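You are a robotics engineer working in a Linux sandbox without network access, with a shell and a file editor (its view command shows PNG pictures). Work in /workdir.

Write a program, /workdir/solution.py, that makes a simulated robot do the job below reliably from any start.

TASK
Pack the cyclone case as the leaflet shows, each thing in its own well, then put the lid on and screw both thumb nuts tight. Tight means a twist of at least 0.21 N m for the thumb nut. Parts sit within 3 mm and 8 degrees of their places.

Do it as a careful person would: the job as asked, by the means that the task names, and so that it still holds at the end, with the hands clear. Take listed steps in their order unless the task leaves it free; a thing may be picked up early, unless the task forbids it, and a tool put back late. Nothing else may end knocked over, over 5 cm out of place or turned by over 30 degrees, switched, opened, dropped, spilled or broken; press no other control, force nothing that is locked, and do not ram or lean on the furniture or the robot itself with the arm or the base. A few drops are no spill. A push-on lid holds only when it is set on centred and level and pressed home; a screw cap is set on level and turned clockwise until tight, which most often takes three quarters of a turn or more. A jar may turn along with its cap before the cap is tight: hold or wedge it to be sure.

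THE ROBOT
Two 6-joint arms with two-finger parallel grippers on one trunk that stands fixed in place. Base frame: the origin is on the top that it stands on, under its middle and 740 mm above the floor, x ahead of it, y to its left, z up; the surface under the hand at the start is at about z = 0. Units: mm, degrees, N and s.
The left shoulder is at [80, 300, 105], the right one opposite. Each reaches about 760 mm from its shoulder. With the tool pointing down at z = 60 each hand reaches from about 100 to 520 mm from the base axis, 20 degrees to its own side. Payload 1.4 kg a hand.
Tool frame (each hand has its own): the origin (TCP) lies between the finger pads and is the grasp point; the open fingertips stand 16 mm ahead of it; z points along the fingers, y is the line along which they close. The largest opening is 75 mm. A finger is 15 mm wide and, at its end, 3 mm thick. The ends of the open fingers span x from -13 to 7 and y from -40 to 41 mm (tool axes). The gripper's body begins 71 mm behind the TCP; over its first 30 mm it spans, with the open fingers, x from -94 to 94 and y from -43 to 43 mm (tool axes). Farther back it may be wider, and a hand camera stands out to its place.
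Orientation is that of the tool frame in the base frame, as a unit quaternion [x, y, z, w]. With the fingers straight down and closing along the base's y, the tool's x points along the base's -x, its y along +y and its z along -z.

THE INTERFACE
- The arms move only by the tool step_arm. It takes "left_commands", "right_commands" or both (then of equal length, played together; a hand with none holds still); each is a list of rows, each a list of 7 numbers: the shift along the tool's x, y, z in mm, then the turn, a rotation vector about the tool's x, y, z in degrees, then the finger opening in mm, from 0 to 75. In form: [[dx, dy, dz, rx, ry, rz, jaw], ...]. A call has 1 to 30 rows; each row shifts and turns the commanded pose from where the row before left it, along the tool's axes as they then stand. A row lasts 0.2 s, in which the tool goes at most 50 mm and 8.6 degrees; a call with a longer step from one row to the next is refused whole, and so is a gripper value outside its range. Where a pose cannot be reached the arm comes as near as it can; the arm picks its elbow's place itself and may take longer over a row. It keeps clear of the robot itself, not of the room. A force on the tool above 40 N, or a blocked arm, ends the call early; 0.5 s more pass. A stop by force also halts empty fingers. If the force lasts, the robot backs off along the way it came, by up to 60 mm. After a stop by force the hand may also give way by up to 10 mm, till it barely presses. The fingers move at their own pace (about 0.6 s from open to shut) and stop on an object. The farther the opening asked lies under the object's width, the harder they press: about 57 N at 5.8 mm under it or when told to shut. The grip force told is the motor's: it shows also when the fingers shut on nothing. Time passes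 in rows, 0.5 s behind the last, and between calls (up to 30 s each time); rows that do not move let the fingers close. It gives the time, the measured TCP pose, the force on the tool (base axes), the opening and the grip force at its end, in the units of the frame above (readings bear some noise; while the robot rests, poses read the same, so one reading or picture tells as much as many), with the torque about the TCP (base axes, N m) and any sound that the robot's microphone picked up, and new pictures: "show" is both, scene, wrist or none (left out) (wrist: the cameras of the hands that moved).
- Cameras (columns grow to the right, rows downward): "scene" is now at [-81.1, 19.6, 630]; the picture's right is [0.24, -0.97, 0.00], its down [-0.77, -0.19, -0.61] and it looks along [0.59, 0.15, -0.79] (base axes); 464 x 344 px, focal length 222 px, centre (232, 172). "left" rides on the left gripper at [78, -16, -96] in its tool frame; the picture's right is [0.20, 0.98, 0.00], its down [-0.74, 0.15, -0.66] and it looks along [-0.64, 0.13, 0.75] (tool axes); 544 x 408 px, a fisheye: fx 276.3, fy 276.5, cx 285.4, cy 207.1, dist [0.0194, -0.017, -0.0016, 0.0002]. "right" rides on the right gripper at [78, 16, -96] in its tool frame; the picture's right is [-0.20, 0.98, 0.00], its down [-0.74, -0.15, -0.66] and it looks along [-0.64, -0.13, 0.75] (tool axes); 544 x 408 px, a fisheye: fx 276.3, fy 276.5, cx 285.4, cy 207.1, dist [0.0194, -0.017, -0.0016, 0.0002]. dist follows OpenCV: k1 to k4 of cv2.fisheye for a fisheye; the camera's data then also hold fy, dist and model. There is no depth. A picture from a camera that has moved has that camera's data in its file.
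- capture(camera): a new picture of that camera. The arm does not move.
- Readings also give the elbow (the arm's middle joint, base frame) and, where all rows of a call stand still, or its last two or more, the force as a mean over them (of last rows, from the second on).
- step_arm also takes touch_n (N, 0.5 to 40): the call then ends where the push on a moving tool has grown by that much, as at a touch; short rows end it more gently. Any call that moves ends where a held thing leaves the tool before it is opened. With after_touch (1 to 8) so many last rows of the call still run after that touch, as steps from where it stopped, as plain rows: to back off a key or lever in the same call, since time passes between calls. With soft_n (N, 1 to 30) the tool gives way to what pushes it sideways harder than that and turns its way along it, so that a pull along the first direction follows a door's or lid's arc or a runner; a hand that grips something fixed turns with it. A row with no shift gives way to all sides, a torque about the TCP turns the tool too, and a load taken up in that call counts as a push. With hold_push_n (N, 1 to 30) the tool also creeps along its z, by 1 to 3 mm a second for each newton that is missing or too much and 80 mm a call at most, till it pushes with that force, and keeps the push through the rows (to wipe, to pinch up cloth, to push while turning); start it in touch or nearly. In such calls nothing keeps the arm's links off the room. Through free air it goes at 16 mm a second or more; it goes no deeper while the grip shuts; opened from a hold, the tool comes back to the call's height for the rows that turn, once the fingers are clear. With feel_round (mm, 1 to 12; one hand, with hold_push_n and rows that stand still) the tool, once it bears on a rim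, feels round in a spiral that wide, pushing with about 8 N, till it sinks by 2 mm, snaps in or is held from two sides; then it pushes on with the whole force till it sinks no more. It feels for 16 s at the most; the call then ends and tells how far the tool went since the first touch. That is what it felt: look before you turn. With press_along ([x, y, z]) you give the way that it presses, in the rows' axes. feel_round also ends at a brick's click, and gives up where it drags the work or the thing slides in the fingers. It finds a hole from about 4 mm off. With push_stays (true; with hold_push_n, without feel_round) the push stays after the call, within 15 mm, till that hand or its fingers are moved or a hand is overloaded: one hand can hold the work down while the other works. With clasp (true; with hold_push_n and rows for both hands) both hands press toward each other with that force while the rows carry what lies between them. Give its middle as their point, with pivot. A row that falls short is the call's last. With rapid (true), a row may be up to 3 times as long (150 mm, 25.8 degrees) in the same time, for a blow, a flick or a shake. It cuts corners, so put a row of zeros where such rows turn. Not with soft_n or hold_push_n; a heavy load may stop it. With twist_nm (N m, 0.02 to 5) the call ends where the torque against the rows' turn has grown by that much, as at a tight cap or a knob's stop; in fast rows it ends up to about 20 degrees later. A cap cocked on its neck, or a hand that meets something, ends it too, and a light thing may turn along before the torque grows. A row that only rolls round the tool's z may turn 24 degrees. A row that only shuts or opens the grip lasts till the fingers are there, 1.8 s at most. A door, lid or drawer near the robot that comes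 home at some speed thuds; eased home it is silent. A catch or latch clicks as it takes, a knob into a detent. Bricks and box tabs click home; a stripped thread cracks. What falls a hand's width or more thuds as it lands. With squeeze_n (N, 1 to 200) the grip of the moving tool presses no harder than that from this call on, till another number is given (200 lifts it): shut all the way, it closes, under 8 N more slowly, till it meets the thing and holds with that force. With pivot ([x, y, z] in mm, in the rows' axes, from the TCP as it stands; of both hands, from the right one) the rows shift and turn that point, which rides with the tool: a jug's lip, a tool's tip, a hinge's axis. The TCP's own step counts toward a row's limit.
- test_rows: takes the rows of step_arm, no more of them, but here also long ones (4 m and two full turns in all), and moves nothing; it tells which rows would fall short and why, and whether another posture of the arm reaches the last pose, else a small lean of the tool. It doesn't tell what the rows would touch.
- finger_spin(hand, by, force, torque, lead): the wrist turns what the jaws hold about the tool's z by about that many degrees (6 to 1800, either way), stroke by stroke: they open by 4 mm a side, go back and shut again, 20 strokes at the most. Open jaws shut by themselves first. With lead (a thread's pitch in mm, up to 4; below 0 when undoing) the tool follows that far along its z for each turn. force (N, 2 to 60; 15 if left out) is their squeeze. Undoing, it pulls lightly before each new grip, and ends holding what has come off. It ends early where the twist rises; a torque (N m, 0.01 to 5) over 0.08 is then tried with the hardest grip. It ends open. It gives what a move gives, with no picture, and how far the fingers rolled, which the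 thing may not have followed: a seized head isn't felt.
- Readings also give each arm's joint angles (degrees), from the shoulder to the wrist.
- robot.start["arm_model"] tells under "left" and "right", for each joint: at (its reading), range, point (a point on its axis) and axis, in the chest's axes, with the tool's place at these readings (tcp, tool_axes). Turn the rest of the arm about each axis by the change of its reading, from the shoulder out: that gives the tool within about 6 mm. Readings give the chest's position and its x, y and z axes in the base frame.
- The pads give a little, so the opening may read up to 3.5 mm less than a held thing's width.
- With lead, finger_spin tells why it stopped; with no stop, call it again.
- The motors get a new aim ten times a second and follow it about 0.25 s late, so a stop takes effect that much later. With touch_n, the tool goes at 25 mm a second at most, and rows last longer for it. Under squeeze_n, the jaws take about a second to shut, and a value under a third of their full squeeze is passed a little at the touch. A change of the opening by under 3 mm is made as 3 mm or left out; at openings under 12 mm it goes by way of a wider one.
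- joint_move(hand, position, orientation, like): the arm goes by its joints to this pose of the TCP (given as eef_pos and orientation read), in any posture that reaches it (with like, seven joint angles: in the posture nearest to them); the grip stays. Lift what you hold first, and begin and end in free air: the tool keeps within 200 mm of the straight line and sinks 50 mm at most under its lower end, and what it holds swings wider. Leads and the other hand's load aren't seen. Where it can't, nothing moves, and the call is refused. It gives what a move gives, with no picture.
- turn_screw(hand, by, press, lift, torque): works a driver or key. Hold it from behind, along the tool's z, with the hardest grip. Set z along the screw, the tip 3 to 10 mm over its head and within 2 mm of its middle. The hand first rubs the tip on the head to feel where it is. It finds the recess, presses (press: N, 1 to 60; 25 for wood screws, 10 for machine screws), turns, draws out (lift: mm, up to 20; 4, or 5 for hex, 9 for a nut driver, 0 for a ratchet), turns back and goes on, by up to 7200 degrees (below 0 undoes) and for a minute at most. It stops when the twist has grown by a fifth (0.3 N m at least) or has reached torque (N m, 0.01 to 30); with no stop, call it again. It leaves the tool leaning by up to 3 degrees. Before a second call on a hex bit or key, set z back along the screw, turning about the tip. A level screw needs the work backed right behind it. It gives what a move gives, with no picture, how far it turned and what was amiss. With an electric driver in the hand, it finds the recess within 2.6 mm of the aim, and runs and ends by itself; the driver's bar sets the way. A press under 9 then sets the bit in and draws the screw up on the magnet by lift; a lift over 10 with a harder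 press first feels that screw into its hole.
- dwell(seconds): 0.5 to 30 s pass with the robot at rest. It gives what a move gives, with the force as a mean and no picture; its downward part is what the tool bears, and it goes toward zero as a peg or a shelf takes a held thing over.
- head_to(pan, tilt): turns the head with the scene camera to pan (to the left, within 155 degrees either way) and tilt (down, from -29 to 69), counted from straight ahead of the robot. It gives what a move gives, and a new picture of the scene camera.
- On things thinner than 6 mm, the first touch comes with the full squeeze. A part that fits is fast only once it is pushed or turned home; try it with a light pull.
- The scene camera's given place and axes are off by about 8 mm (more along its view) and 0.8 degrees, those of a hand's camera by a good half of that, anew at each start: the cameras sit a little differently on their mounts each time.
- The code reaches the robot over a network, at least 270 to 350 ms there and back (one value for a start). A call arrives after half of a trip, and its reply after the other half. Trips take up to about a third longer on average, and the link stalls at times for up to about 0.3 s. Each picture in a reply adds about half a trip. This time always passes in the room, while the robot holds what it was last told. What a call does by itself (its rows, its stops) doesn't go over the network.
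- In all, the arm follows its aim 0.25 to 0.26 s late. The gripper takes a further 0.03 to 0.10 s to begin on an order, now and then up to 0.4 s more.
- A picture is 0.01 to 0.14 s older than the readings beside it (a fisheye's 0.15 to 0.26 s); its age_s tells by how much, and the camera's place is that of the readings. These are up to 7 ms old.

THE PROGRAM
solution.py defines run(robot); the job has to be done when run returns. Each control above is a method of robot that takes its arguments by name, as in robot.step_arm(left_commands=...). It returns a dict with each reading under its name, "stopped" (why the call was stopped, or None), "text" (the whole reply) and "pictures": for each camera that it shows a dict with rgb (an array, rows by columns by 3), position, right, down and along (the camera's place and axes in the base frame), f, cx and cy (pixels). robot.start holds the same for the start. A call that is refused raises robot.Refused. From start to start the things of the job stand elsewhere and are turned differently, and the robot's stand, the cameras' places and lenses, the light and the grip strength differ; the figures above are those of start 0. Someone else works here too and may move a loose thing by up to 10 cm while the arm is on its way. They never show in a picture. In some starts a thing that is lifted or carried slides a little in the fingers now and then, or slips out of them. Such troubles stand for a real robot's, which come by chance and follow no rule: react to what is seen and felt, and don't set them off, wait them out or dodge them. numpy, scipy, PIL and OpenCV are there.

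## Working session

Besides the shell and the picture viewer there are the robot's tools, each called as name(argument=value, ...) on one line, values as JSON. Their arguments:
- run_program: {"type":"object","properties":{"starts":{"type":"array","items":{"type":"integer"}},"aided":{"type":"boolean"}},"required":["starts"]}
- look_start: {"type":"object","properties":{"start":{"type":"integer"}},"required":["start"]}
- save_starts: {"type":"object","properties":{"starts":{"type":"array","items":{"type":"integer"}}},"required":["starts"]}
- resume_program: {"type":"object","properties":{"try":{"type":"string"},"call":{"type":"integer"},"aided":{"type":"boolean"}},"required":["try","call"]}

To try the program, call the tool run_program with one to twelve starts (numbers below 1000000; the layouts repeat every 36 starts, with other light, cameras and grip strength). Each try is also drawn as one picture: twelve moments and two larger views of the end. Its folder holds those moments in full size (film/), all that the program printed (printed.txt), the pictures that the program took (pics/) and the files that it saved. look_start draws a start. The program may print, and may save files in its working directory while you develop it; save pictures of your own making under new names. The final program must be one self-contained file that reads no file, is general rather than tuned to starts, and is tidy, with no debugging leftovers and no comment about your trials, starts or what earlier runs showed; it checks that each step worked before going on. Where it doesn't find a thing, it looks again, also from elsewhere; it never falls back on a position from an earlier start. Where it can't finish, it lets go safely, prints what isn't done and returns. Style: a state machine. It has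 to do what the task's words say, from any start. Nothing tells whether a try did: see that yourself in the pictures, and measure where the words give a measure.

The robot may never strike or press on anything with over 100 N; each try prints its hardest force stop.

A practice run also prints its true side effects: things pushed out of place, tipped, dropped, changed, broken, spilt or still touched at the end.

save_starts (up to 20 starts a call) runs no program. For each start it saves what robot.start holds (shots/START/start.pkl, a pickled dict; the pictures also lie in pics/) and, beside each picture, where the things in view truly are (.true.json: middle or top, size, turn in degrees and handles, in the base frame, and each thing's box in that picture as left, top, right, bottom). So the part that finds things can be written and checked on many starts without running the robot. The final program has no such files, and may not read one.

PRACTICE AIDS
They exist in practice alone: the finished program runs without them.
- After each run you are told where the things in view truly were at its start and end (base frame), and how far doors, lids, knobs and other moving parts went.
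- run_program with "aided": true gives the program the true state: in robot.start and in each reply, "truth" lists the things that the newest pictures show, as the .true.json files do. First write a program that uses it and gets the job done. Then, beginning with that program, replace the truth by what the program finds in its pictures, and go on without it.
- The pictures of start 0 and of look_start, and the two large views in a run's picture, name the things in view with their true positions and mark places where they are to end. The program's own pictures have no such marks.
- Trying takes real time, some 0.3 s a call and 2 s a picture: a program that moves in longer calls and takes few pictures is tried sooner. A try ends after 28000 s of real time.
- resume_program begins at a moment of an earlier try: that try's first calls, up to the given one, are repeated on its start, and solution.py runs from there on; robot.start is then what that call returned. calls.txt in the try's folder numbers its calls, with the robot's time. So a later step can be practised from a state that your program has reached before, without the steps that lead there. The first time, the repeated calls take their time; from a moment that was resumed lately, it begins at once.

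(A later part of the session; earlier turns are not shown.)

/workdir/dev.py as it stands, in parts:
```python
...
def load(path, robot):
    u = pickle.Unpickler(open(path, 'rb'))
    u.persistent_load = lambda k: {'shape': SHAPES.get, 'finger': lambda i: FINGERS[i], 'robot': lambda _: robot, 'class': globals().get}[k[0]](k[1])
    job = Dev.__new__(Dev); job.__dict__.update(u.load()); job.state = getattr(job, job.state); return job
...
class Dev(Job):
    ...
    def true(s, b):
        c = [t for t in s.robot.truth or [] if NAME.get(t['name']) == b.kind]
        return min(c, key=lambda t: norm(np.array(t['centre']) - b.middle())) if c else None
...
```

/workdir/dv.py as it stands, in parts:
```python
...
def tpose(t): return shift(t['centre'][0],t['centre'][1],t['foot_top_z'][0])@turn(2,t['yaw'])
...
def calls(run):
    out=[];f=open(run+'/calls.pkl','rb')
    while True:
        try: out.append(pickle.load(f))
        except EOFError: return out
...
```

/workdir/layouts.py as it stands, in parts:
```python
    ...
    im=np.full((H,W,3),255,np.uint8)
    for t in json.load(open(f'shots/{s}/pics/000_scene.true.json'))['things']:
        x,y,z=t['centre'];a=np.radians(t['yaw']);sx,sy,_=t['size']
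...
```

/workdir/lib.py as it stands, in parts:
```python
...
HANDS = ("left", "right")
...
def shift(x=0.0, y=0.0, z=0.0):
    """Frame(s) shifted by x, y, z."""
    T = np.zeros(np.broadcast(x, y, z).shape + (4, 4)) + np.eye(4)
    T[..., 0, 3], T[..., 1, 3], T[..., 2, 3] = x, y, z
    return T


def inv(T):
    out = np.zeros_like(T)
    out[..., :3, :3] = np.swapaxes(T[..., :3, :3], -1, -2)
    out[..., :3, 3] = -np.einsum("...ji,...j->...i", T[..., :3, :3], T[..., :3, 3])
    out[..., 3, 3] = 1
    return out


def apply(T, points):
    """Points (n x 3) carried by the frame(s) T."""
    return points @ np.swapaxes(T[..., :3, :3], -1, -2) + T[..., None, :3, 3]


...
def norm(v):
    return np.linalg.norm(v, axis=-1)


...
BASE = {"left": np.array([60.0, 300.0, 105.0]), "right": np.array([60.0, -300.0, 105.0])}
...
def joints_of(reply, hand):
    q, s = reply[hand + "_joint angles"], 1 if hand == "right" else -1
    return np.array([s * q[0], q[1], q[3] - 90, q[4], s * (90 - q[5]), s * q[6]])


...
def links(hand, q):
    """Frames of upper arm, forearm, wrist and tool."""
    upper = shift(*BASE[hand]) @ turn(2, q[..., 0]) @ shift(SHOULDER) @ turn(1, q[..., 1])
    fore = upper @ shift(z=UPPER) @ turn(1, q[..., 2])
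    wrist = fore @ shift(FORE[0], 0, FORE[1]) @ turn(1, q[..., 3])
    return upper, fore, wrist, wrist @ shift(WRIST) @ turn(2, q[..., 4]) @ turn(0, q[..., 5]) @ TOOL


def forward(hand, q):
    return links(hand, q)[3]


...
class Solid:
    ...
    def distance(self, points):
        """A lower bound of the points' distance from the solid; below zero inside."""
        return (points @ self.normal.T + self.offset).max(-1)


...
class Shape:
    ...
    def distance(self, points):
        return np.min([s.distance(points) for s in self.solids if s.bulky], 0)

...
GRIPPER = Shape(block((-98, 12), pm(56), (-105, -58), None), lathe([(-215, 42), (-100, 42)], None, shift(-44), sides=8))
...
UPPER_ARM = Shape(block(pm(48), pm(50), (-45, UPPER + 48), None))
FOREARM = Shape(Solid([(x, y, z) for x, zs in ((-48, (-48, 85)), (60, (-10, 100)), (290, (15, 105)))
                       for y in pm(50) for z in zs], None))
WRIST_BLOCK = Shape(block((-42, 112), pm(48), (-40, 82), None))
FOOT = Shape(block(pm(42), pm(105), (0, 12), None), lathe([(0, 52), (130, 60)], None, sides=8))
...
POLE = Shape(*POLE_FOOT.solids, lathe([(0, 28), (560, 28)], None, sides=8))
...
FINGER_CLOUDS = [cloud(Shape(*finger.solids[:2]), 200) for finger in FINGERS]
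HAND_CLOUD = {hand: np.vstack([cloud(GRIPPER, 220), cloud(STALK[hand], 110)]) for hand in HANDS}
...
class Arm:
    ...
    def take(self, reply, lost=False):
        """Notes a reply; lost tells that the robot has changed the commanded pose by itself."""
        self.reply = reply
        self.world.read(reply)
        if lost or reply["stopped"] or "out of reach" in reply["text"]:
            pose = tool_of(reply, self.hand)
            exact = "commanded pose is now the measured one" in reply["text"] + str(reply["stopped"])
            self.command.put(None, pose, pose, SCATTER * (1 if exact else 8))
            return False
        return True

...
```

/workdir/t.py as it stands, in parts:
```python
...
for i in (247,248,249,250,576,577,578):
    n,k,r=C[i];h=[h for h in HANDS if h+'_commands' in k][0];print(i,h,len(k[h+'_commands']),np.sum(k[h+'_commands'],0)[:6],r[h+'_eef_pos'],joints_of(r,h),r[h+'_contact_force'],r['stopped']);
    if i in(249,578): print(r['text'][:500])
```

```bash
cd /workdir; cat dev.py spy.py rp.py build.sh dv.py train.py col.py
```

```text
import sys, types, os, io, json
STOP_AT = None
def _pid(o):
    if isinstance(o, Shape):
        for k, v in SHAPES.items():
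            if v is o: return ('shape', k)
        for k, v in enumerate(FINGERS):
            if v is o: return ('finger', k)
    if isinstance(o, Spy): return ('robot', 0)
    if isinstance(o, type) and globals().get(o.__name__) is o and o.__module__ == __name__: return ('class', o.__name__)
def dump(job, path):
    with open(path, 'wb') as f:
        p = pickle.Pickler(f, 2); p.persistent_id = _pid
        def red(o): return (getattr, (o.__self__, o.__func__.__name__))
        p.dispatch_table = {types.MethodType: red}
        d = dict(job.__dict__); d['state'] = job.state.__name__; p.dump(d)
def load(path, robot):
    u = pickle.Unpickler(open(path, 'rb'))
    u.persistent_load = lambda k: {'shape': SHAPES.get, 'finger': lambda i: FINGERS[i], 'robot': lambda _: robot, 'class': globals().get}[k[0]](k[1])
    job = Dev.__new__(Dev); job.__dict__.update(u.load()); job.state = getattr(job, job.state); return job
def F(v, n=1): return '[' + ' '.join('%.*f' % (n, x) for x in np.ravel(v)) + ']'
class Dev(Job):
    def say(s, *a): log('[%d %.0f]' % (s.robot.n, s.robot.last['t'] if hasattr(s.robot, 'last') else 0), *a)
    def true(s, b):
        c = [t for t in s.robot.truth or [] if NAME.get(t['name']) == b.kind]
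        return min(c, key=lambda t: norm(np.array(t['centre']) - b.middle())) if c else None
    def cmp(s, b):
        c = s.true(s.world.case)
        if c: s.C = tpose(c)
        t = s.true(b); f = b.fit; o = '%s %s ' % (b.kind, b.status) + ('fit %.1f %.0f/%d ' % (f.gain / f.area, f.support, f.marks) if f else 'unseen ')
        if not t or not hasattr(s, 'C'): return o
        e = apply(inv(s.world.case.pose()), b.middle()[None])[0]; tt = apply(inv(s.C), np.array([t['centre']]))[0]
        return o + 'err %s tilt %.0f/%s' % (F(e - tt), between(b.pose()[:3, 2], Z), t['tilt'])
    def look(s, kinds=()):
        t = time.process_time(); before = set(s.world.present()); v = super().look(kinds); now = set(s.world.present())
        s.say('   look', s.cmp(s.plan.body) if s.plan and s.state.__name__ not in ('survey', 'inspect') else '', *['+' + b.kind + F(b.middle(), 0) for b in now - before], *['-' + b.kind for b in before - now])
        return v
    def lower(s, height, *a, **k):
        r = super().lower(height, *a, **k)
        if s.plan.seat: s.say('   lower %.0f foot' % height, F(s.foot()), 'tilt %.1f' % between(s.plan.body.pose()[:3, 2], Z), 'F', F(s.arm.reading('contact_force'), 0))
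        return r
    def reach(s, goal, *a, **k):
        r = super().reach(goal, *a, **k)
        if s.state.__name__ == 'approach': s.say('   reach', F(s.arm.miss(goal)))
        return r
    def step(s):
        name = s.state.__name__
        if name not in ('survey', 'grip', 'sink', 'lift'): dump(s, 'ck_%04d_%s.pkl' % (s.robot.n, name))
        t = time.process_time(); n = sum(s.setbacks.values())
        try: s.state = s.state()
        except (Setback, s.robot.Refused) as e:
            s.say('SETBACK', name, repr(e)[:200]); s.setbacks[s.plan and s.plan.body] += 1; s.state = s.recover
        p = s.plan; more = ''
        if name == 'choose' and p and s.state == s.approach:
            more = '%s %s cost %.0f lean %.0f open %.0f at %s -> %s' % (p.body.kind, p.pick.hand, p.cost, between((p.pick.pose @ p.pick.hold)[:3, 2], -Z), p.pick.opening, F(p.body.middle(), 0), p.seat[1:3] if p.seat else 'table' + F(place(p.goal), 0))
        if name == 'survey' and s.state == s.choose: more = ' | '.join(s.cmp(b) for b in s.world.present() if s.true(b) and 0)
        if name == 'grip': more = s.arm.reading('width')
        s.say(name, '>', s.state and s.state.__name__, more, 'cpu %.0f' % (time.process_time() - t))
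        if STOP_AT and STOP_AT(s): s.state = None
def run(robot):
    rb = Spy(robot)
    try:
        ck = RESUME and RESUME.get(round(robot.start['t'], 1))
        if ck:
            job = load(ck, rb); rb.n = int(os.path.basename(ck)[3:7])
        else: job = Dev(rb)
        job.run()
        print('packed', len(job.packed), 'tight', len(job.tight), 'setbacks', sum(job.setbacks.values()), 'calls', rb.n)
    except Exception: log(traceback.format_exc()); print(traceback.format_exc()[-600:])
RESUME = None


# ---- dev only
import pickle, time, traceback
np.set_printoptions(precision=2, suppress=True, linewidth=170)
NAME = {'cyclone case': 'case', 'large battery': 'battery', 'tablet tube': 'tube', 'antiseptic flask': 'flask', 'pocket radio': 'radio', 'pocket torch': 'torch', 'flat sardine tin': 'tin', 'storm candle': 'candle', 'storm matchbox': 'matchbox', 'bandage roll': 'bandage', 'orange lid': 'lid'}
def tpose(t): return shift(t['centre'][0], t['centre'][1], t['foot_top_z'][0]) @ turn(2, t['yaw'])
class Spy:
    def __init__(s, robot):
        s.rb = robot; s.start = robot.start; s.Refused = robot.Refused; s.f = open('calls.pkl', 'wb'); s.n = 0; s.keep('start', {}, robot.start); s.truth = robot.start.get('truth'); s.last = robot.start
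    def keep(s, name, k, r):
        r = dict(r); r['pictures'] = {c: {a: b for a, b in p.items() if a != 'rgb'} for c, p in r.get('pictures', {}).items()}
        pickle.dump((name, k, r), s.f); s.f.flush()
    def __getattr__(s, name):
        def call(**k):
            r = getattr(s.rb, name)(**k); s.n += 1; s.keep(name, k, r); s.truth = r.get('truth'); s.last = r
            return r
        return call
LOG = None
def log(*a):
    global LOG
    LOG = LOG or open('log.txt', 'w'); print(*a, file=LOG, flush=True)
"""python rp.py RUN first last [show,...]: feeds the recorded replies first+1..last to the checkpointed world (current code)."""
import os,sys
os.environ['OPENBLAS_NUM_THREADS']='1'
exec(open('/workdir/lib.py').read()+open('/workdir/spy.py').read()+open('/workdir/dev.py').read())
import glob,dv
def log(*a): print(*a)
def recorded(run):
    C=dv.calls(run);files=sorted(glob.glob(run+'/pics/*.png'),key=lambda f:int(os.path.basename(f).split('_')[0]));q={c:[f for f in files if f.endswith(c+'.png')] for c in('left','right','scene')}
    for n,k,r in C:
        for c,p in r['pictures'].items(): p['file']=q[c].pop(0)
    return C
def with_rgb(r):
    for p in r['pictures'].values(): p['rgb']=cv2.imread(p['file'])[...,::-1]
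    return r
class Out(Exception): pass
class Tape(Spy):
    class Refused(Exception): pass
    def __init__(s,run,n,last):
        s.C=recorded(run);s.base=int(open(run+'/base.txt').read()) if os.path.exists(run+'/base.txt') else 0
        s.n=n;s.end=last;s.start=s.last=with_rgb(s.C[n-s.base][2]);s.truth=s.last.get('truth')
    def __getattr__(s,name):
        def call(**k):
            while True:
                s.n+=1
                if s.n>s.end or s.n-s.base>=len(s.C): raise Out
                n,kk,r=s.C[s.n-s.base]
                if 'show' in k and 'show' not in kk: s.job.world.read(r);continue
                if 'show' in kk and 'show' not in k: s.n-=1;r=s.last
                break
            s.last=with_rgb(r);s.truth=r.get('truth');return r
        return call
def replay(run,first,last,show=(),scale=2,hook=None):
    ck=sorted(glob.glob(run+'/ck_%04d_*'%first),key=os.path.getmtime)[0] if first else None
    rb=Tape(run,first,last);job=load(ck,rb) if ck else Dev(rb);rb.job=job;ims=[];globals()['dump']=lambda *a:None
    plain=World.observe
    def observe(w,name,pic,*a,**k):
        v=plain(w,name,pic,*a,**k)
        if rb.n in show: ims.append(dv.overlay(w,name,v,scale,pic['rgb']))
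        if hook: hook(job,rb.n,name,v)
        return v
    World.observe=observe
    try: job.run()
    except Out: pass
    World.observe=plain
    if ims: dv.save('o',dv.mosaic(ims,2 if scale>1 else 4))
    return job
if __name__=='__main__' and len(sys.argv)>3 and sys.argv[0]=='rp.py':
    replay(glob.glob('runs/'+sys.argv[1]+'*')[0],int(sys.argv[2]),int(sys.argv[3]),eval(sys.argv[4]+',') if len(sys.argv)>4 else (),int(sys.argv[5]) if len(sys.argv)>5 else 2)
#!/bin/bash
# ./build.sh [extra files...]  -> lib.py always; solution.py = lib + extras when extras are given or "final"
cd /workdir
cat src/[a-e]_*.py > lib.py
if [ "$1" = final ]; then cp lib.py solution.py; elif [ -n "$1" ]; then cat lib.py "$@" > solution.py; fi
import os
os.environ['OPENBLAS_NUM_THREADS']='1'
import pickle, json, time, glob
from lib import *
import lib
np.set_printoptions(precision=2,suppress=True,linewidth=170)
NAME={'cyclone case':'case','large battery':'battery','tablet tube':'tube','antiseptic flask':'flask','pocket radio':'radio','pocket torch':'torch','flat sardine tin':'tin','storm candle':'candle','storm matchbox':'matchbox','bandage roll':'bandage','orange lid':'lid'}
def tpose(t): return shift(t['centre'][0],t['centre'][1],t['foot_top_z'][0])@turn(2,t['yaw'])
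def save(n,rgb): cv2.imwrite('/workdir/v/'+n+'.png',np.clip(rgb,0,255).astype(np.uint8)[...,::-1])
def gam(im,g=0.7): return (255*(np.clip(im,0,255)/255.)**g).astype(np.uint8)
def overlay(w,name,view,s=2,pic=None):
    im=cv2.resize(gam(view.rgb if pic is None else pic),None,fx=s,fy=s,interpolation=cv2.INTER_CUBIC)
    into=inv(w.camera[name].pose())
    B,P=w.scenery(name)
    for b,(local,n,found) in zip(B,view.marks(P,len(B),2) if B else []):
        if not len(local): continue
        u=view.lens.pixels(apply(into@b.pose(),local))
        for p,f in zip(u,found):
            c=(255,0,0) if not np.isfinite(f[0]) else (0,255,0) if norm(p-f)<0.7 else (255,255,0)
            cv2.circle(im,tuple(np.int32((p+.5)*s*16-8)),16+4*s,c,-1,cv2.LINE_AA,4)
        if hasattr(b,'kind'): cv2.putText(im,b.kind,tuple(np.int32(u.mean(0)*s)),0,.45,(255,255,255),1,cv2.LINE_AA)
    return im
def mosaic(ims,n):
    h=max(i.shape[0] for i in ims);w=max(i.shape[1] for i in ims)
    ims=[np.pad(i,((0,h-i.shape[0]),(0,w-i.shape[1]),(0,0))) for i in ims]
    ims+= [0*ims[0]]*(-len(ims)%n)
    return np.vstack([np.hstack(ims[i:i+n]) for i in range(0,len(ims),n)])
def startof(run):
    """start dict rebuilt from a run folder"""
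    s=dict(pictures={})
    for c in('scene','left','right'):
        j=json.load(open(f'{run}/pics/000_{c}.json'));j['rgb']=cv2.imread(f'{run}/pics/000_{c}.png')[...,::-1];s['pictures'][c]=j
    return s
def lay_truth(w,things,sig=0.3):
    for t in things:
        if t['name'] in NAME and t['tilt']<2:
            b=w.add(NAME[t['name']],tpose(t));b.put(None,shift(*b.middle()),b.pose(),np.array([.02,.02,.3,sig,sig,.02]));b.true=t
            if b.kind=='case':
                l=w.add('leaflet',tpose(t)@shift(y=268))
def logs(run):
    L=[e for e in pickle.load(open(run+'/log.pkl','rb'))]
    th={}
    for e in L:
        for t in e['r'].get('truth',[]): th[t['name'],tuple(np.round(np.array(t['centre'])/8))]=t
    s=dict(L[0]['r']);s['pictures']=startof(run)['pictures']
    return s,[e['r'] for e in L if e['r']['pictures']],list(th.values())
def calls(run):
    out=[];f=open(run+'/calls.pkl','rb')
    while True:
        try: out.append(pickle.load(f))
        except EOFError: return out
def data(run):
    """start, replies with pictures (rgb loaded), true things"""
    if os.path.exists(run+'/log.pkl'): return logs(run)
    C=calls(run);files=sorted(glob.glob(run+'/pics/*.png'));q={c:[f for f in files if f.endswith(c+'.png')] for c in('left','right','scene')}
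    th={};R=[];last={}
    for n,k,r in C:
        for t in r.get('truth') or []: th[t['name'],tuple(np.round(np.array(t['centre'])/8))]=t
        for c,p in r['pictures'].items(): p['rgb']=cv2.imread(q[c].pop(0))[...,::-1]
        last={**last,**r}
        if r['pictures']: R.append(last)
    return R[0],R[1:],list(th.values())
RUNS=['runs/006_start9','runs/008_start111','runs/010_start0']+sorted(glob.glob('runs/011_*'))
"""Track the logged pictures from true poses; store poses for colour and size fitting."""
from dv import *
World.review=lambda *a:[]
out=[]
LIDS={'016':shift(593,457)@turn(2,59)}
for run in RUNS+['runs/016_start2']:
    s,R,th=data(run)
    w=World(s);lay_truth(w,th)
    if '016' in run: w.add('lid',LIDS['016']);w.add('nut',shift(230,-182));w.add('nut',shift(307,-157));w.present('leaflet')[0].lay(w.present('case')[0].pose()@shift(-20,268))
    if '016' not in run: w.present('leaflet')[0].status='lost';w.find_leaflet('scene',w.observe('scene',s['pictures']['scene']))
    for c in s['pictures']: View(w.lens[c],s['pictures'][c],None)
    if '008' in run: R=R[3:]+R[:3]
    for rep in range(2):
      for i,r in enumerate(R):
        w.read(r)
        for c,p in r['pictures'].items():
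            v=w.observe(c,p,[k for k in('lid','nut') if len(w.present(k))<KINDS[k].count] if c!='scene' else ())
            if rep: out.append(dict(run=run,name=c,pic=p,white=w.lens[c].white,cam=w.camera[c].pose(),reply={k:x for k,x in r.items() if k!='pictures'},x=w.state.x.copy(),
                bodies=[(b.kind,b.pose(),getattr(b,'true',None)) for b in w.present()],parts=[T for _,T in w.scenery(c)[1]]))
    C=w.present('case')[0].pose()
    print(run,len(R),[(b.kind,untwist(inv(C)@b.pose())[2:5].round()) for b in w.present('lid','nut','leaflet')])
pickle.dump(out,open('track.pkl','wb'))
from dv import *
D=pickle.load(open('track.pkl','rb'))
S={}
def rebuild(d):
    s=dict(d['reply']);s['pictures']={d['name']:d['pic']};w=World(s);w.lens[d['name']].white=d['white']
    w.state.x[:len(w.state.x)]=d['x'][:len(w.state.x)]
    c=w.camera[d['name']]
    if d['name']=='scene': c.put(None,d['cam'],d['cam'],HEAD_ERROR)
    for k,T,t in d['bodies']: w.add(k,T).true=t
    return w
if __name__=='__main__':
  for d in D:
    if d['name']=='scene': continue
    w=rebuild(d);L=w.lens[d['name']];v=View(L,d['pic'],w.camera[d['name']])
    bodies,_,layers=w.render(d['name']);depth,paint=front(layers);own=layers[0].argmin(0)
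    code=(own*32+paint).reshape(L.rows,L.columns).astype(np.uint16)
    ok=(cv2.morphologyEx(code,cv2.MORPH_GRADIENT,np.array([[0,1,0],[1,1,1],[0,1,0]],np.uint8))==0).ravel()&L.inside(L.cells,6)&(depth<600)
    col=np.log(v.rgb.reshape(-1,3)[L.index(L.cells)[0]]/L.white+.08)
    C=w.present('case')[0].pose();P=apply(inv(C)@d['cam'],L.grid*np.minimum(depth,1e4)[:,None])
    for o in np.unique(own):
        kind=getattr(bodies[o],'kind','finger') if o<len(bodies) else 'ground' if o==len(layers[0])-1 else None
        if kind is None: continue
        m=ok&(own==o)
        if kind=='ground': m&=(abs(P[:,0])<400)&(abs(P[:,1])<200)
        for p in np.unique(paint[m]):
            if p<UNKNOWN: S.setdefault((list(PAINT)[p],kind),[]).append(RANDOM.permutation(col[m&(paint==p)])[:80])
  def fit(c):
    mu=np.median(c,0);cov=np.full((3,3),.05)+np.eye(3)*.01;e=.2
    for _ in range(30):
        x=c-mu;p=(1-e)*np.exp(-.5*np.sum(x@np.linalg.inv(cov)*x,1))/np.sqrt(np.linalg.det(cov)*(2*np.pi)**3);r=p/(p+e*.47)
        mu=r@c/r.sum();x=c-mu;cov=(x.T*r)@x/r.sum()+1e-4*np.eye(3);e=max(1-r.mean(),.02)
    return mu,cov,e
  B=np.array([[1,1,1],[1,-1,0],[0,-1,1.]]);B[0]/=3
  out={}
  for p in PAINT:
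    ks=[k for k in S if k[0]==p]
    for k in ks:
        c=np.vstack(S[k]);mu,cov,e=fit(c);print('%-8s %-9s %5d'%(*k,len(c)),B@mu,np.sqrt(np.diag(B@cov@B.T)),'%.2f'%e)
    if ks: out[p]=fit(np.vstack([RANDOM.permutation(np.vstack(S[k]))[:1500] for k in ks]))
  pickle.dump(S,open('colours.pkl','wb'))
  with open('src/b_colours.py','w') as f:
    f.write('# ---------------------------------------------------------------- colours\n# A colour is log(rgb / rgb of the table + 0.08).  Each paint has a mean, the lower triangle of the\n# root of its covariance, and a share of stray pixels such as print and glints.\n\nTABLE_RGB = (110, 125, 115)\nCOLOURS = {\n')
    for p,(mu,cov,e) in out.items():
        cov=cov*1.3+np.eye(3)*.015**2+np.full((3,3),.1**2)
        l=np.linalg.cholesky(cov)[np.tril_indices(3)]
        e={'table':1.0,'print':.6}.get(p,min(max(e,.03),.3))
        f.write('    "%s": ((%s), (%s), %.2f),\n'%(p,', '.join('%.2f'%x for x in mu),', '.join('%.3f'%x for x in l),e))
    f.write('}\n\n\n')
```

```bash
cd /workdir; ls runs/018_start2 | head -20; ls runs/018_start2/ck_04* | head -20; grep -n "^\[41[0-9] \|^\[42[0-9] " runs/018_start2/log.txt | head -30; ls runs/018_start2/pics | grep png | wc -l; cat src/b_colours.py | tail -14; python rp.py 018 416 424 418,420,422,424 2 | tail -12
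```

```text
calls.pkl
calls.txt
ck_0000_calibrate.pkl
ck_0000_find_case.pkl
ck_0035_approach.pkl
ck_0035_choose.pkl
ck_0043_carry.pkl
ck_0045_fit.pkl
ck_0050_release.pkl
ck_0053_approach.pkl
ck_0053_choose.pkl
ck_0062_carry.pkl
ck_0064_fit.pkl
ck_0069_release.pkl
ck_0072_approach.pkl
ck_0072_choose.pkl
ck_0081_carry.pkl
ck_0083_fit.pkl
ck_0089_release.pkl
ck_0092_approach.pkl
runs/018_start2/ck_0407_carry.pkl
runs/018_start2/ck_0409_fit.pkl
runs/018_start2/ck_0413_release.pkl
runs/018_start2/ck_0416_choose.pkl
runs/018_start2/ck_0416_inspect.pkl
runs/018_start2/ck_0421_choose.pkl
409:[410 817]    lower 47 foot [-0.4 2.3 48.7] tilt 0.3 F [-2 -2 -0]
410:[411 818]    look bandage held fit 3.4 74/93 err [-0.0 0.6 0.1] tilt 0/0
411:[412 820]    lower 28 foot [-0.1 1.0 29.0] tilt 0.1 F [0 2 1]
412:[412 820] fit > sink  cpu 1
413:[413 821]    lower 13 foot [-0.3 0.2 13.9] tilt 0.3 F [0 1 2]
414:[413 821] sink > release  cpu 0
415:[416 825]    look bandage loose fit 3.1 32/44 err [0.4 -0.1 -0.1] tilt 2/0
416:[416 825] release > choose  cpu 1
417:[416 825] choose > inspect  cpu 0
418:[419 838]    look 
419:[421 841]    look  -case
420:[421 841] inspect > choose  cpu 2
421:[421 841] choose > survey  cpu 0
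422:[423 845]    look 
423:[423 845] survey > survey  cpu 1
424:[425 849]    look 
425:[425 849] survey > survey  cpu 2
426:[427 854]    look  -candle
427:[427 854] survey > survey  cpu 1
428:[429 859]    look  +candle[328 131 28] -torch
429:[429 859] survey > survey  cpu 1
388
    "white": ((0.20, 0.05, 0.04), (0.350, 0.357, 0.050, 0.361, 0.050, 0.041), 0.03),
    "wax": ((0.22, 0.03, -0.02), (0.336, 0.354, 0.048, 0.370, 0.047, 0.035), 0.03),
    "green": ((-0.97, -0.51, -0.78), (0.277, 0.282, 0.130, 0.299, 0.099, 0.039), 0.03),
    "gold": ((-0.17, -0.49, -0.94), (0.280, 0.288, 0.094, 0.322, 0.133, 0.057), 0.03),
    "red": ((-0.11, -0.82, -0.88), (0.314, 0.364, 0.402, 0.370, 0.460, 0.062), 0.03),
    "teal": ((-1.13, -0.27, -0.20), (0.245, 0.221, 0.149, 0.232, 0.160, 0.033), 0.06),
    "brown": ((-0.73, -1.25, -1.45), (0.355, 0.329, 0.110, 0.316, 0.207, 0.084), 0.03),
    "pink": ((0.15, -0.18, -0.24), (0.208, 0.211, 0.036, 0.218, 0.035, 0.034), 0.03),
    "blue": ((-0.89, -0.57, -0.03), (0.207, 0.197, 0.070, 0.201, 0.094, 0.042), 0.30),
    "finger": ((-0.79, -0.93, -0.91), (0.265, 0.275, 0.054, 0.298, 0.055, 0.042), 0.04),
    "print": ((0.35, 0.19, 0.20), (0.292, 0.302, 0.041, 0.315, 0.041, 0.033), 0.60),
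}


[416 825] choose > inspect  cpu 0
[419 838]    look 
[421 841]    look  -case
[421 841] inspect > choose  cpu 2
[421 841] choose > survey  cpu 0
[423 845]    look 
[423 845] survey > survey  cpu 1
```

```bash
cd /workdir; python rp.py 018 416 424 415,416,419,421,423 2 >/dev/null; python - <<'E'
import cv2
print(cv2.imread('/workdir/v/o.png').shape)
E
```

```text
(1632, 2176, 3)
```

View /workdir/v/o.png

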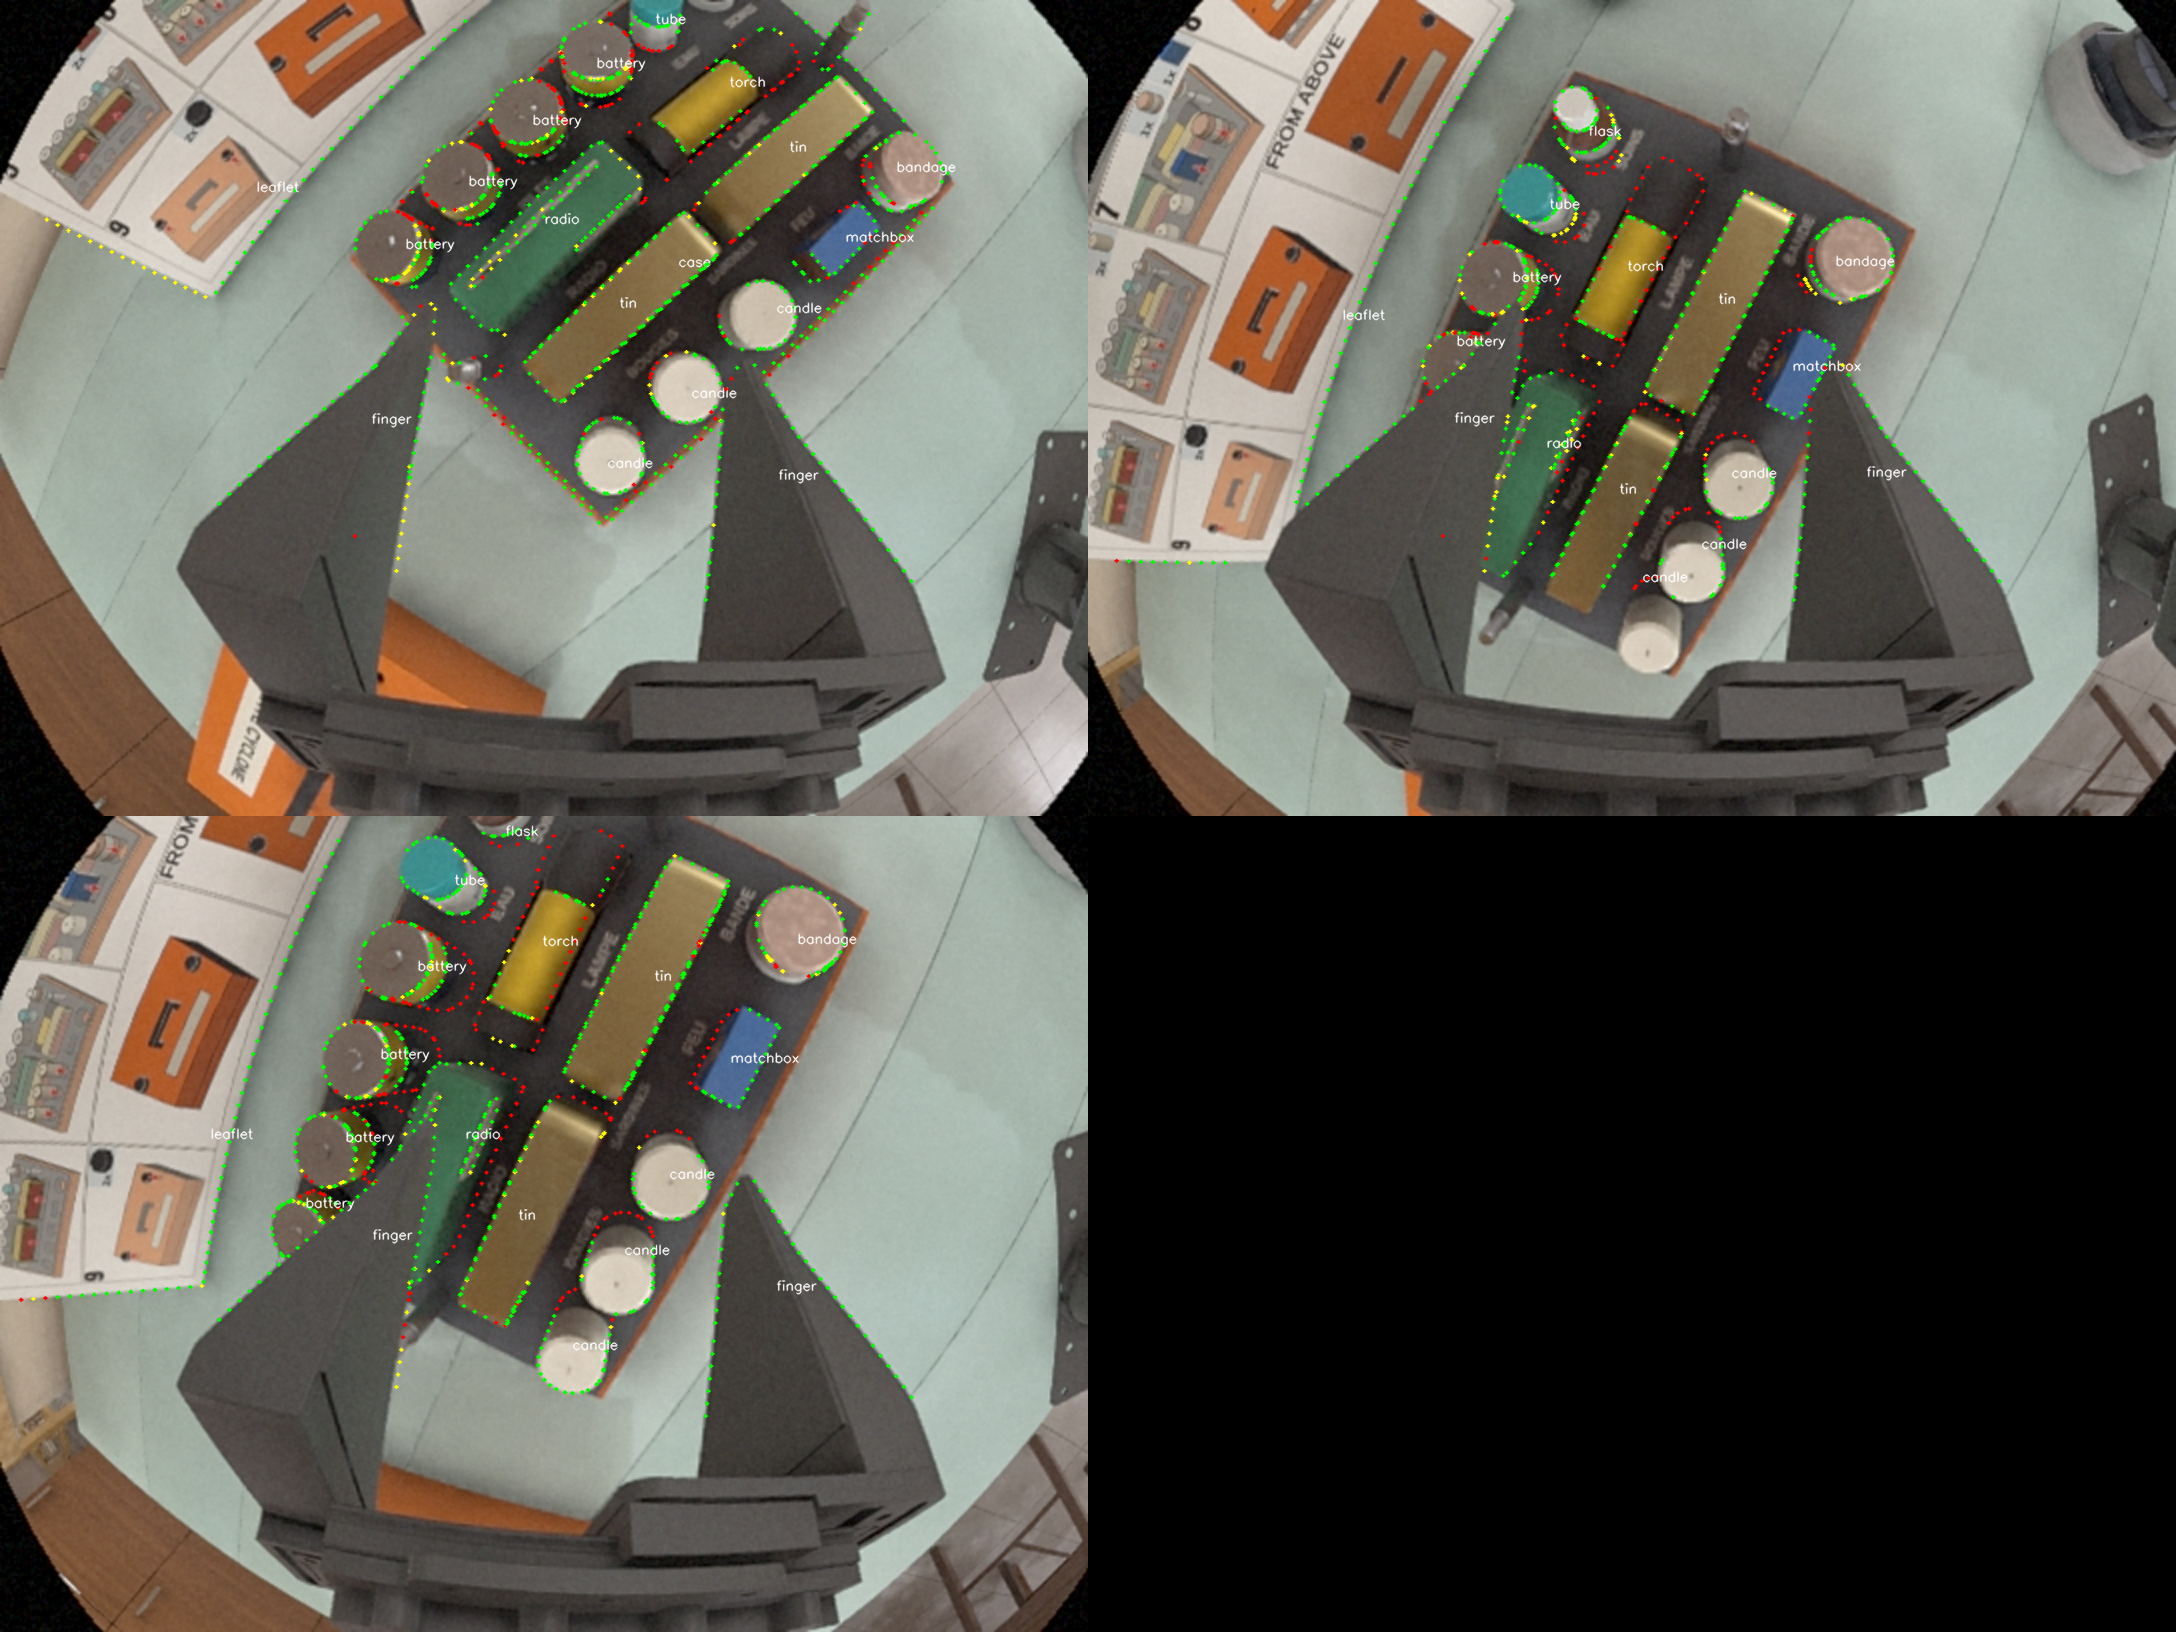

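```bash
cd /workdir; python - <<'E'
from dv import *
C=calls('runs/018_start2')
k=0
for i,(n,kw,r) in enumerate(C):
    if 'out of reach' in r.get('text','') or r.get('stopped'):
        k+=1
        if k<5 or k%25==0:
            h='left' if 'left_commands' in kw else 'right'
            print(i,h,joints_of(r,h),r[h+'_eef_pos'],r['stopped'],r['text'][:330].replace('\n',' | '))
print(k)
# yaw ranges used before 416
for h in HANDS:
    q=np.array([joints_of(r,h) for n,kw,r in C[:417] if h+'_joint angles' in r]);print(h,q.min(0),q.max(0))
import pickle
for s in [0]+list(range(2,23))+list(range(24,36)):
    t=json.load(open(f'shots/{s}/pics/000_scene.true.json'))
    t=t if isinstance(t,list) else t['things']
    c=[x for x in t if x['name']=='cyclone case'][0]
    P=apply(tpose(c),np.array([[-122,0,0],[122,0,0.]]))
    print(s,c['centre'][:2],c['yaw'],[[int(norm((p-BASE[h])[:2])) for h in HANDS] for p in P])
E
```

```text
578 right [123.4 -12.1   7.   79.1   2.2  78.5] [-124.9, -109.7, 213.1] None t: 1373.6 | left_eef_pos: [129.8, 492.0, 240.8] | left_orientation: [-0.593, 0.779, 0.112, 0.17] | left_contact_force: [1.6, 0.7, 1.1] | left_moment: [0.05, 0.01, 0.03] | left_width: 75.0 | left_finger_force: 0.0 | left_joint angles: [-70.9, -20.0, 0.0, 93.9, 82.6, 89.9, 3.7] | left_elbow: [36.8, 234.1, 353.1] | right_eef_pos: [-124.9, -109.7, 21
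668 left [-134.    -6.8    2.7   84.4   19.4 -117.1] [-128.2, 79.1, 207.7] None t: 1682.7 | left_eef_pos: [-128.2, 79.1, 207.7] | left_orientation: [0.13, 0.974, -0.165, 0.088] | left_contact_force: [0.7, 1.4, -0.3] | left_moment: [0.04, 0.08, -0.02] | left_width: 75.0 | left_finger_force: 0.2 | left_joint angles: [134.0, -6.8, 0.0, 92.7, 84.4, 109.4, 117.1] | left_elbow: [68.1, 308.1, 367.1] | left hand out of reach, approa
756 left [-70.4  44.1 -49.   85.9 -20.8 -94.6] [126.7, -185.4, 165.0] None t: 1996.2 | left_eef_pos: [126.7, -185.4, 165.0] | left_orientation: [-0.192, 0.962, -0.1, -0.169] | left_contact_force: [1.7, 0.2, 0.8] | left_moment: [-0.19, 0.28, -0.01] | left_width: 75.0 | left_finger_force: 0.1 | left_joint angles: [70.4, 44.1, 0.0, 41.0, 85.9, 69.2, 94.6] | left_elbow: [128.4, 108.1, 295.0] | left hand out of reach, approa
813 right [ 27.2 -51.2  38.1  80.8   9.9 -10.3] [130.5, -240.7, 146.6] None t: 2196.9 | left_eef_pos: [130.1, 493.1, 241.3] | left_orientation: [-0.596, 0.778, 0.11, 0.169] | left_contact_force: [1.7, -0.9, -1.9] | left_moment: [0.0, -0.04, 0.01] | left_width: 75.0 | left_finger_force: 0.0 | left_joint angles: [-71.1, -19.5, 0.0, 93.3, 82.8, 89.7, 3.9] | left_elbow: [37.9, 236.0, 354.0] | right_eef_pos: [130.5, -240.7, 1
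1021 right [-40.  -19.   38.8  82.6  37.5 -30.2] [190.8, -300.9, 122.0] None t: 2727.4 | left_eef_pos: [126.0, 489.8, 238.3] | left_orientation: [-0.596, 0.778, 0.111, 0.166] | left_contact_force: [0.9, 1.4, -0.4] | left_moment: [-0.01, -0.04, 0.03] | left_width: 75.0 | left_finger_force: 0.0 | left_joint angles: [-71.7, -20.5, 0.0, 94.8, 82.6, 89.8, 3.2] | left_elbow: [37.0, 231.0, 351.9] | right_eef_pos: [190.8, -300.9,
32
left [ -78.4  -21.3  -69.2    0.6  -36.9 -116.4] [ 72.   54.8  39.4  88.1  28.4 109.7]
right [-70.2 -51.  -57.8  55.3 -19.8 -60.6] [ 77.6  47.6  52.3  87.5  31.7 106.4]
0 [403.0, 120.0] -135.0 [[439, 663], [369, 421]]
2 [368.0, 85.0] -135.0 [[414, 614], [374, 372]]
3 [350.0, -80.0] -90.0 [[388, 448], [579, 306]]
4 [350.0, 220.0] -90.0 [[293, 704], [353, 492]]
5 [332.0, 49.0] -135.0 [[394, 563], [385, 321]]
6 [403.0, 120.0] -135.0 [[439, 663], [369, 421]]
7 [403.0, 120.0] -135.0 [[439, 663], [369, 421]]
8 [403.0, 120.0] -135.0 [[439, 663], [369, 421]]
9 [350.0, 20.0] -90.0 [[330, 528], [495, 351]]
10 [403.0, 120.0] -135.0 [[439, 663], [369, 421]]
11 [350.0, 20.0] -90.0 [[330, 528], [495, 351]]
12 [403.0, 120.0] -135.0 [[439, 663], [369, 421]]
13 [403.0, 120.0] -135.0 [[439, 663], [369, 421]]
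14 [403.0, 120.0] -135.0 [[439, 663], [369, 421]]
15 [403.0, 120.0] -135.0 [[439, 663], [369, 421]]
16 [403.0, 120.0] -135.0 [[439, 663], [369, 421]]
17 [403.0, 120.0] -135.0 [[439, 663], [369, 421]]
18 [403.0, 120.0] -135.0 [[439, 663], [369, 421]]
19 [403.0, 120.0] -135.0 [[439, 663], [369, 421]]
20 [434.0, 95.0] -136.0 [[477, 665], [407, 422]]
21 [350.0, 220.0] -90.0 [[293, 704], [353, 492]]
22 [403.0, 120.0] -135.0 [[439, 663], [369, 421]]
24 [403.0, 120.0] -135.0 [[439, 663], [369, 421]]
25 [368.0, 85.0] -135.0 [[414, 614], [374, 372]]
26 [403.0, 120.0] -135.0 [[439, 663], [369, 421]]
27 [403.0, 120.0] -135.0 [[439, 663], [369, 421]]
28 [403.0, 120.0] -135.0 [[439, 663], [369, 421]]
29 [368.0, 156.0] -135.0 [[398, 670], [319, 431]]
30 [350.0, 20.0] -90.0 [[330, 528], [495, 351]]
31 [368.0, 85.0] -135.0 [[414, 614], [374, 372]]
32 [350.0, 20.0] -90.0 [[330, 528], [495, 351]]
33 [403.0, 120.0] -135.0 [[439, 663], [369, 421]]
34 [332.0, 120.0] -135.0 [[370, 620], [324, 381]]
35 [403.0, 120.0] -135.0 [[439, 663], [369, 421]]
```

```bash
cd /workdir; python - <<'E'
from dv import *
C=calls('runs/018_start2')
def feats(r,h):
    q=joints_of(r,h);o=HANDS[h=='left'];T=forward(h,q);P=np.vstack([apply(T,HAND_CLOUD[h]),*[apply(T@shift(y=s*37),c) for c,s in zip(FINGER_CLOUDS,(-1,1))]])
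    up=links(h,q)[0];L=links(o,joints_of(r,o))
    return np.array([UPPER_ARM.distance(apply(inv(up),P)).min(),FOOT.distance(P-BASE[h]*(1,1,0)).min(),FOOT.distance(P-BASE[o]*(1,1,0)).min(),
      min(s.distance(apply(inv(f),P)).min() for s,f in zip((UPPER_ARM,FOREARM,WRIST_BLOCK,GRIPPER),L)),POLE.distance(P).min()]).round()
ok=[]
for i,(n,kw,r) in enumerate(C):
    if not i: continue
    h='left' if 'left_commands' in kw else 'right'
    if 'out of reach' in r.get('text','') or r.get('stopped'):
        t=r['text'];print(i,h,joints_of(r,h).round(),np.round(r[h+'_eef_pos']),feats(r,h),t[t.find('out of reach'):][:70])
    else: ok.append(feats(r,h))
ok=np.array(ok);print(np.sort(ok,0)[[0,3,10,30]]);print(ok[:416].min(0))
E
```

```text
578 right [123. -12.   7.  79.   2.  78.] [-125. -110.  213.] [145. 126. 253. 223.  42.] out of reach, approached as far as the arm can: row 29 (row 29: the ar
668 left [-134.   -7.    3.   84.   19. -117.] [-128.   79.  208.] [131. 134. 232. 225.  33.] out of reach, approached as far as the arm can: row 27 (row 27: the ar
756 left [-70.  44. -49.  86. -21. -95.] [ 127. -185.  165.] [105. 270.  42. -16. 127.] out of reach, approached as far as the arm can: row 23 (row 23: the ar
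813 right [ 27. -51.  38.  81.  10. -10.] [ 130. -241.  147.] [-21.  27. 356. 308. 168.] out of reach, approached as far as the arm can: row 18 (row 18: the ar
941 right [-40. -19.  38.  82.  37. -30.] [ 192. -303.  123.] [-23.  44. 457. 414. 250.] out of reach, approached as far as the arm can: row 14 (row 14: the ar
945 right [-40. -19.  38.  82.  37. -30.] [ 192. -303.  123.] [-24.  44. 457. 414. 250.] out of reach, approached as far as the arm can: row 1 (row 1: the arm 
949 right [-40. -19.  38.  82.  37. -30.] [ 192. -302.  123.] [-24.  44. 457. 413. 250.] out of reach, approached as far as the arm can: row 1 (row 1: the arm 
953 right [-40. -19.  38.  82.  37. -30.] [ 192. -302.  122.] [-24.  44. 456. 413. 250.] out of reach, approached as far as the arm can: row 1 (row 1: the arm 
957 right [-40. -19.  38.  82.  37. -30.] [ 192. -302.  122.] [-24.  44. 456. 413. 250.] out of reach, approached as far as the arm can: row 1 (row 1: the arm 
961 right [-40. -19.  38.  82.  37. -30.] [ 191. -302.  122.] [-24.  44. 456. 413. 250.] out of reach, approached as far as the arm can: row 1 (row 1: the arm 
965 right [-40. -19.  39.  82.  37. -30.] [ 191. -302.  122.] [-24.  43. 456. 413. 250.] out of reach, approached as far as the arm can: row 1 (row 1: the arm 
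969 right [-40. -19.  39.  82.  37. -30.] [ 192. -302.  122.] [-24.  43. 456. 413. 250.] out of reach, approached as far as the arm can: row 1 (row 1: the arm 
973 right [-40. -19.  39.  82.  37. -30.] [ 191. -302.  122.] [-24.  43. 456. 413. 250.] out of reach, approached as far as the arm can: row 1 (row 1: the arm 
977 right [-40. -19.  39.  82.  37. -30.] [ 191. -302.  122.] [-25.  43. 456. 412. 249.] out of reach, approached as far as the arm can: row 1 (row 1: the arm 
981 right [-40. -19.  39.  82.  37. -30.] [ 191. -302.  122.] [-25.  43. 456. 412. 249.] out of reach, approached as far as the arm can: row 1 (row 1: the arm 
985 right [-40. -19.  39.  82.  37. -30.] [ 191. -301.  122.] [-25.  43. 456. 412. 249.] out of reach, approached as far as the arm can: row 1 (row 1: the arm 
989 right [-40. -19.  39.  83.  37. -30.] [ 191. -301.  122.] [-25.  43. 456. 412. 249.] out of reach, approached as far as the arm can: row 1 (row 1: the arm 
993 right [-40. -19.  39.  83.  37. -30.] [ 191. -301.  122.] [-25.  43. 456. 412. 249.] out of reach, approached as far as the arm can: row 1 (row 1: the arm 
997 right [-40. -19.  39.  83.  37. -30.] [ 191. -301.  122.] [-25.  43. 456. 412. 249.] out of reach, approached as far as the arm can: row 1 (row 1: the arm 
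1001 right [-40. -19.  39.  83.  37. -30.] [ 191. -301.  122.] [-25.  42. 455. 412. 249.] out of reach, approached as far as the arm can: row 1 (row 1: the arm 
1005 right [-40. -19.  39.  83.  37. -30.] [ 191. -301.  122.] [-25.  42. 455. 412. 249.] out of reach, approached as far as the arm can: row 1 (row 1: the arm 
1009 right [-40. -19.  39.  83.  37. -30.] [ 191. -301.  122.] [-25.  42. 455. 412. 249.] out of reach, approached as far as the arm can: row 1 (row 1: the arm 
1013 right [-40. -19.  39.  83.  37. -30.] [ 191. -301.  122.] [-25.  42. 455. 412. 249.] out of reach, approached as far as the arm can: row 1 (row 1: the arm 
1017 right [-40. -19.  39.  83.  38. -30.] [ 191. -301.  122.] [-25.  43. 455. 412. 249.] out of reach, approached as far as the arm can: row 1 (row 1: the arm 
1021 right [-40. -19.  39.  83.  38. -30.] [ 191. -301.  122.] [-25.  43. 455. 412. 249.] out of reach, approached as far as the arm can: row 1 (row 1: the arm 
1025 right [-40. -19.  39.  83.  38. -30.] [ 191. -301.  122.] [-25.  43. 455. 412. 249.] out of reach, approached as far as the arm can: row 1 (row 1: the arm 
1029 right [-40. -19.  39.  83.  38. -30.] [ 191. -301.  122.] [-25.  43. 455. 412. 249.] out of reach, approached as far as the arm can: row 1 (row 1: the arm 
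1033 right [-40. -19.  39.  83.  38. -30.] [ 191. -301.  122.] [-25.  43. 455. 412. 249.] out of reach, approached as far as the arm can: row 1 (row 1: the arm 
1037 right [-40. -19.  39.  83.  38. -30.] [ 191. -301.  122.] [-25.  43. 455. 412. 249.] out of reach, approached as far as the arm can: row 1 (row 1: the arm 
1041 right [-40. -19.  39.  83.  38. -30.] [ 191. -301.  122.] [-25.  43. 455. 412. 249.] out of reach, approached as far as the arm can: row 1 (row 1: the arm 
1045 right [-40. -19.  39.  83.  38. -30.] [ 191. -301.  122.] [-25.  43. 455. 412. 249.] out of reach, approached as far as the arm can: row 1 (row 1: the arm 
1049 right [-40. -19.  39.  83.  38. -30.] [ 191. -301.  122.] [-25.  43. 455. 412. 249.] out of reach, approached as far as the arm can: row 1 (row 1: the arm 
[[-27.  19.  28. -16.  12.]
 [-25.  19.  30.  10.  22.]
 [-25.  26.  48.  18.  29.]
 [-25.  40.  93.  70.  37.]]
[15. 31. 28. 10. 25.]
```

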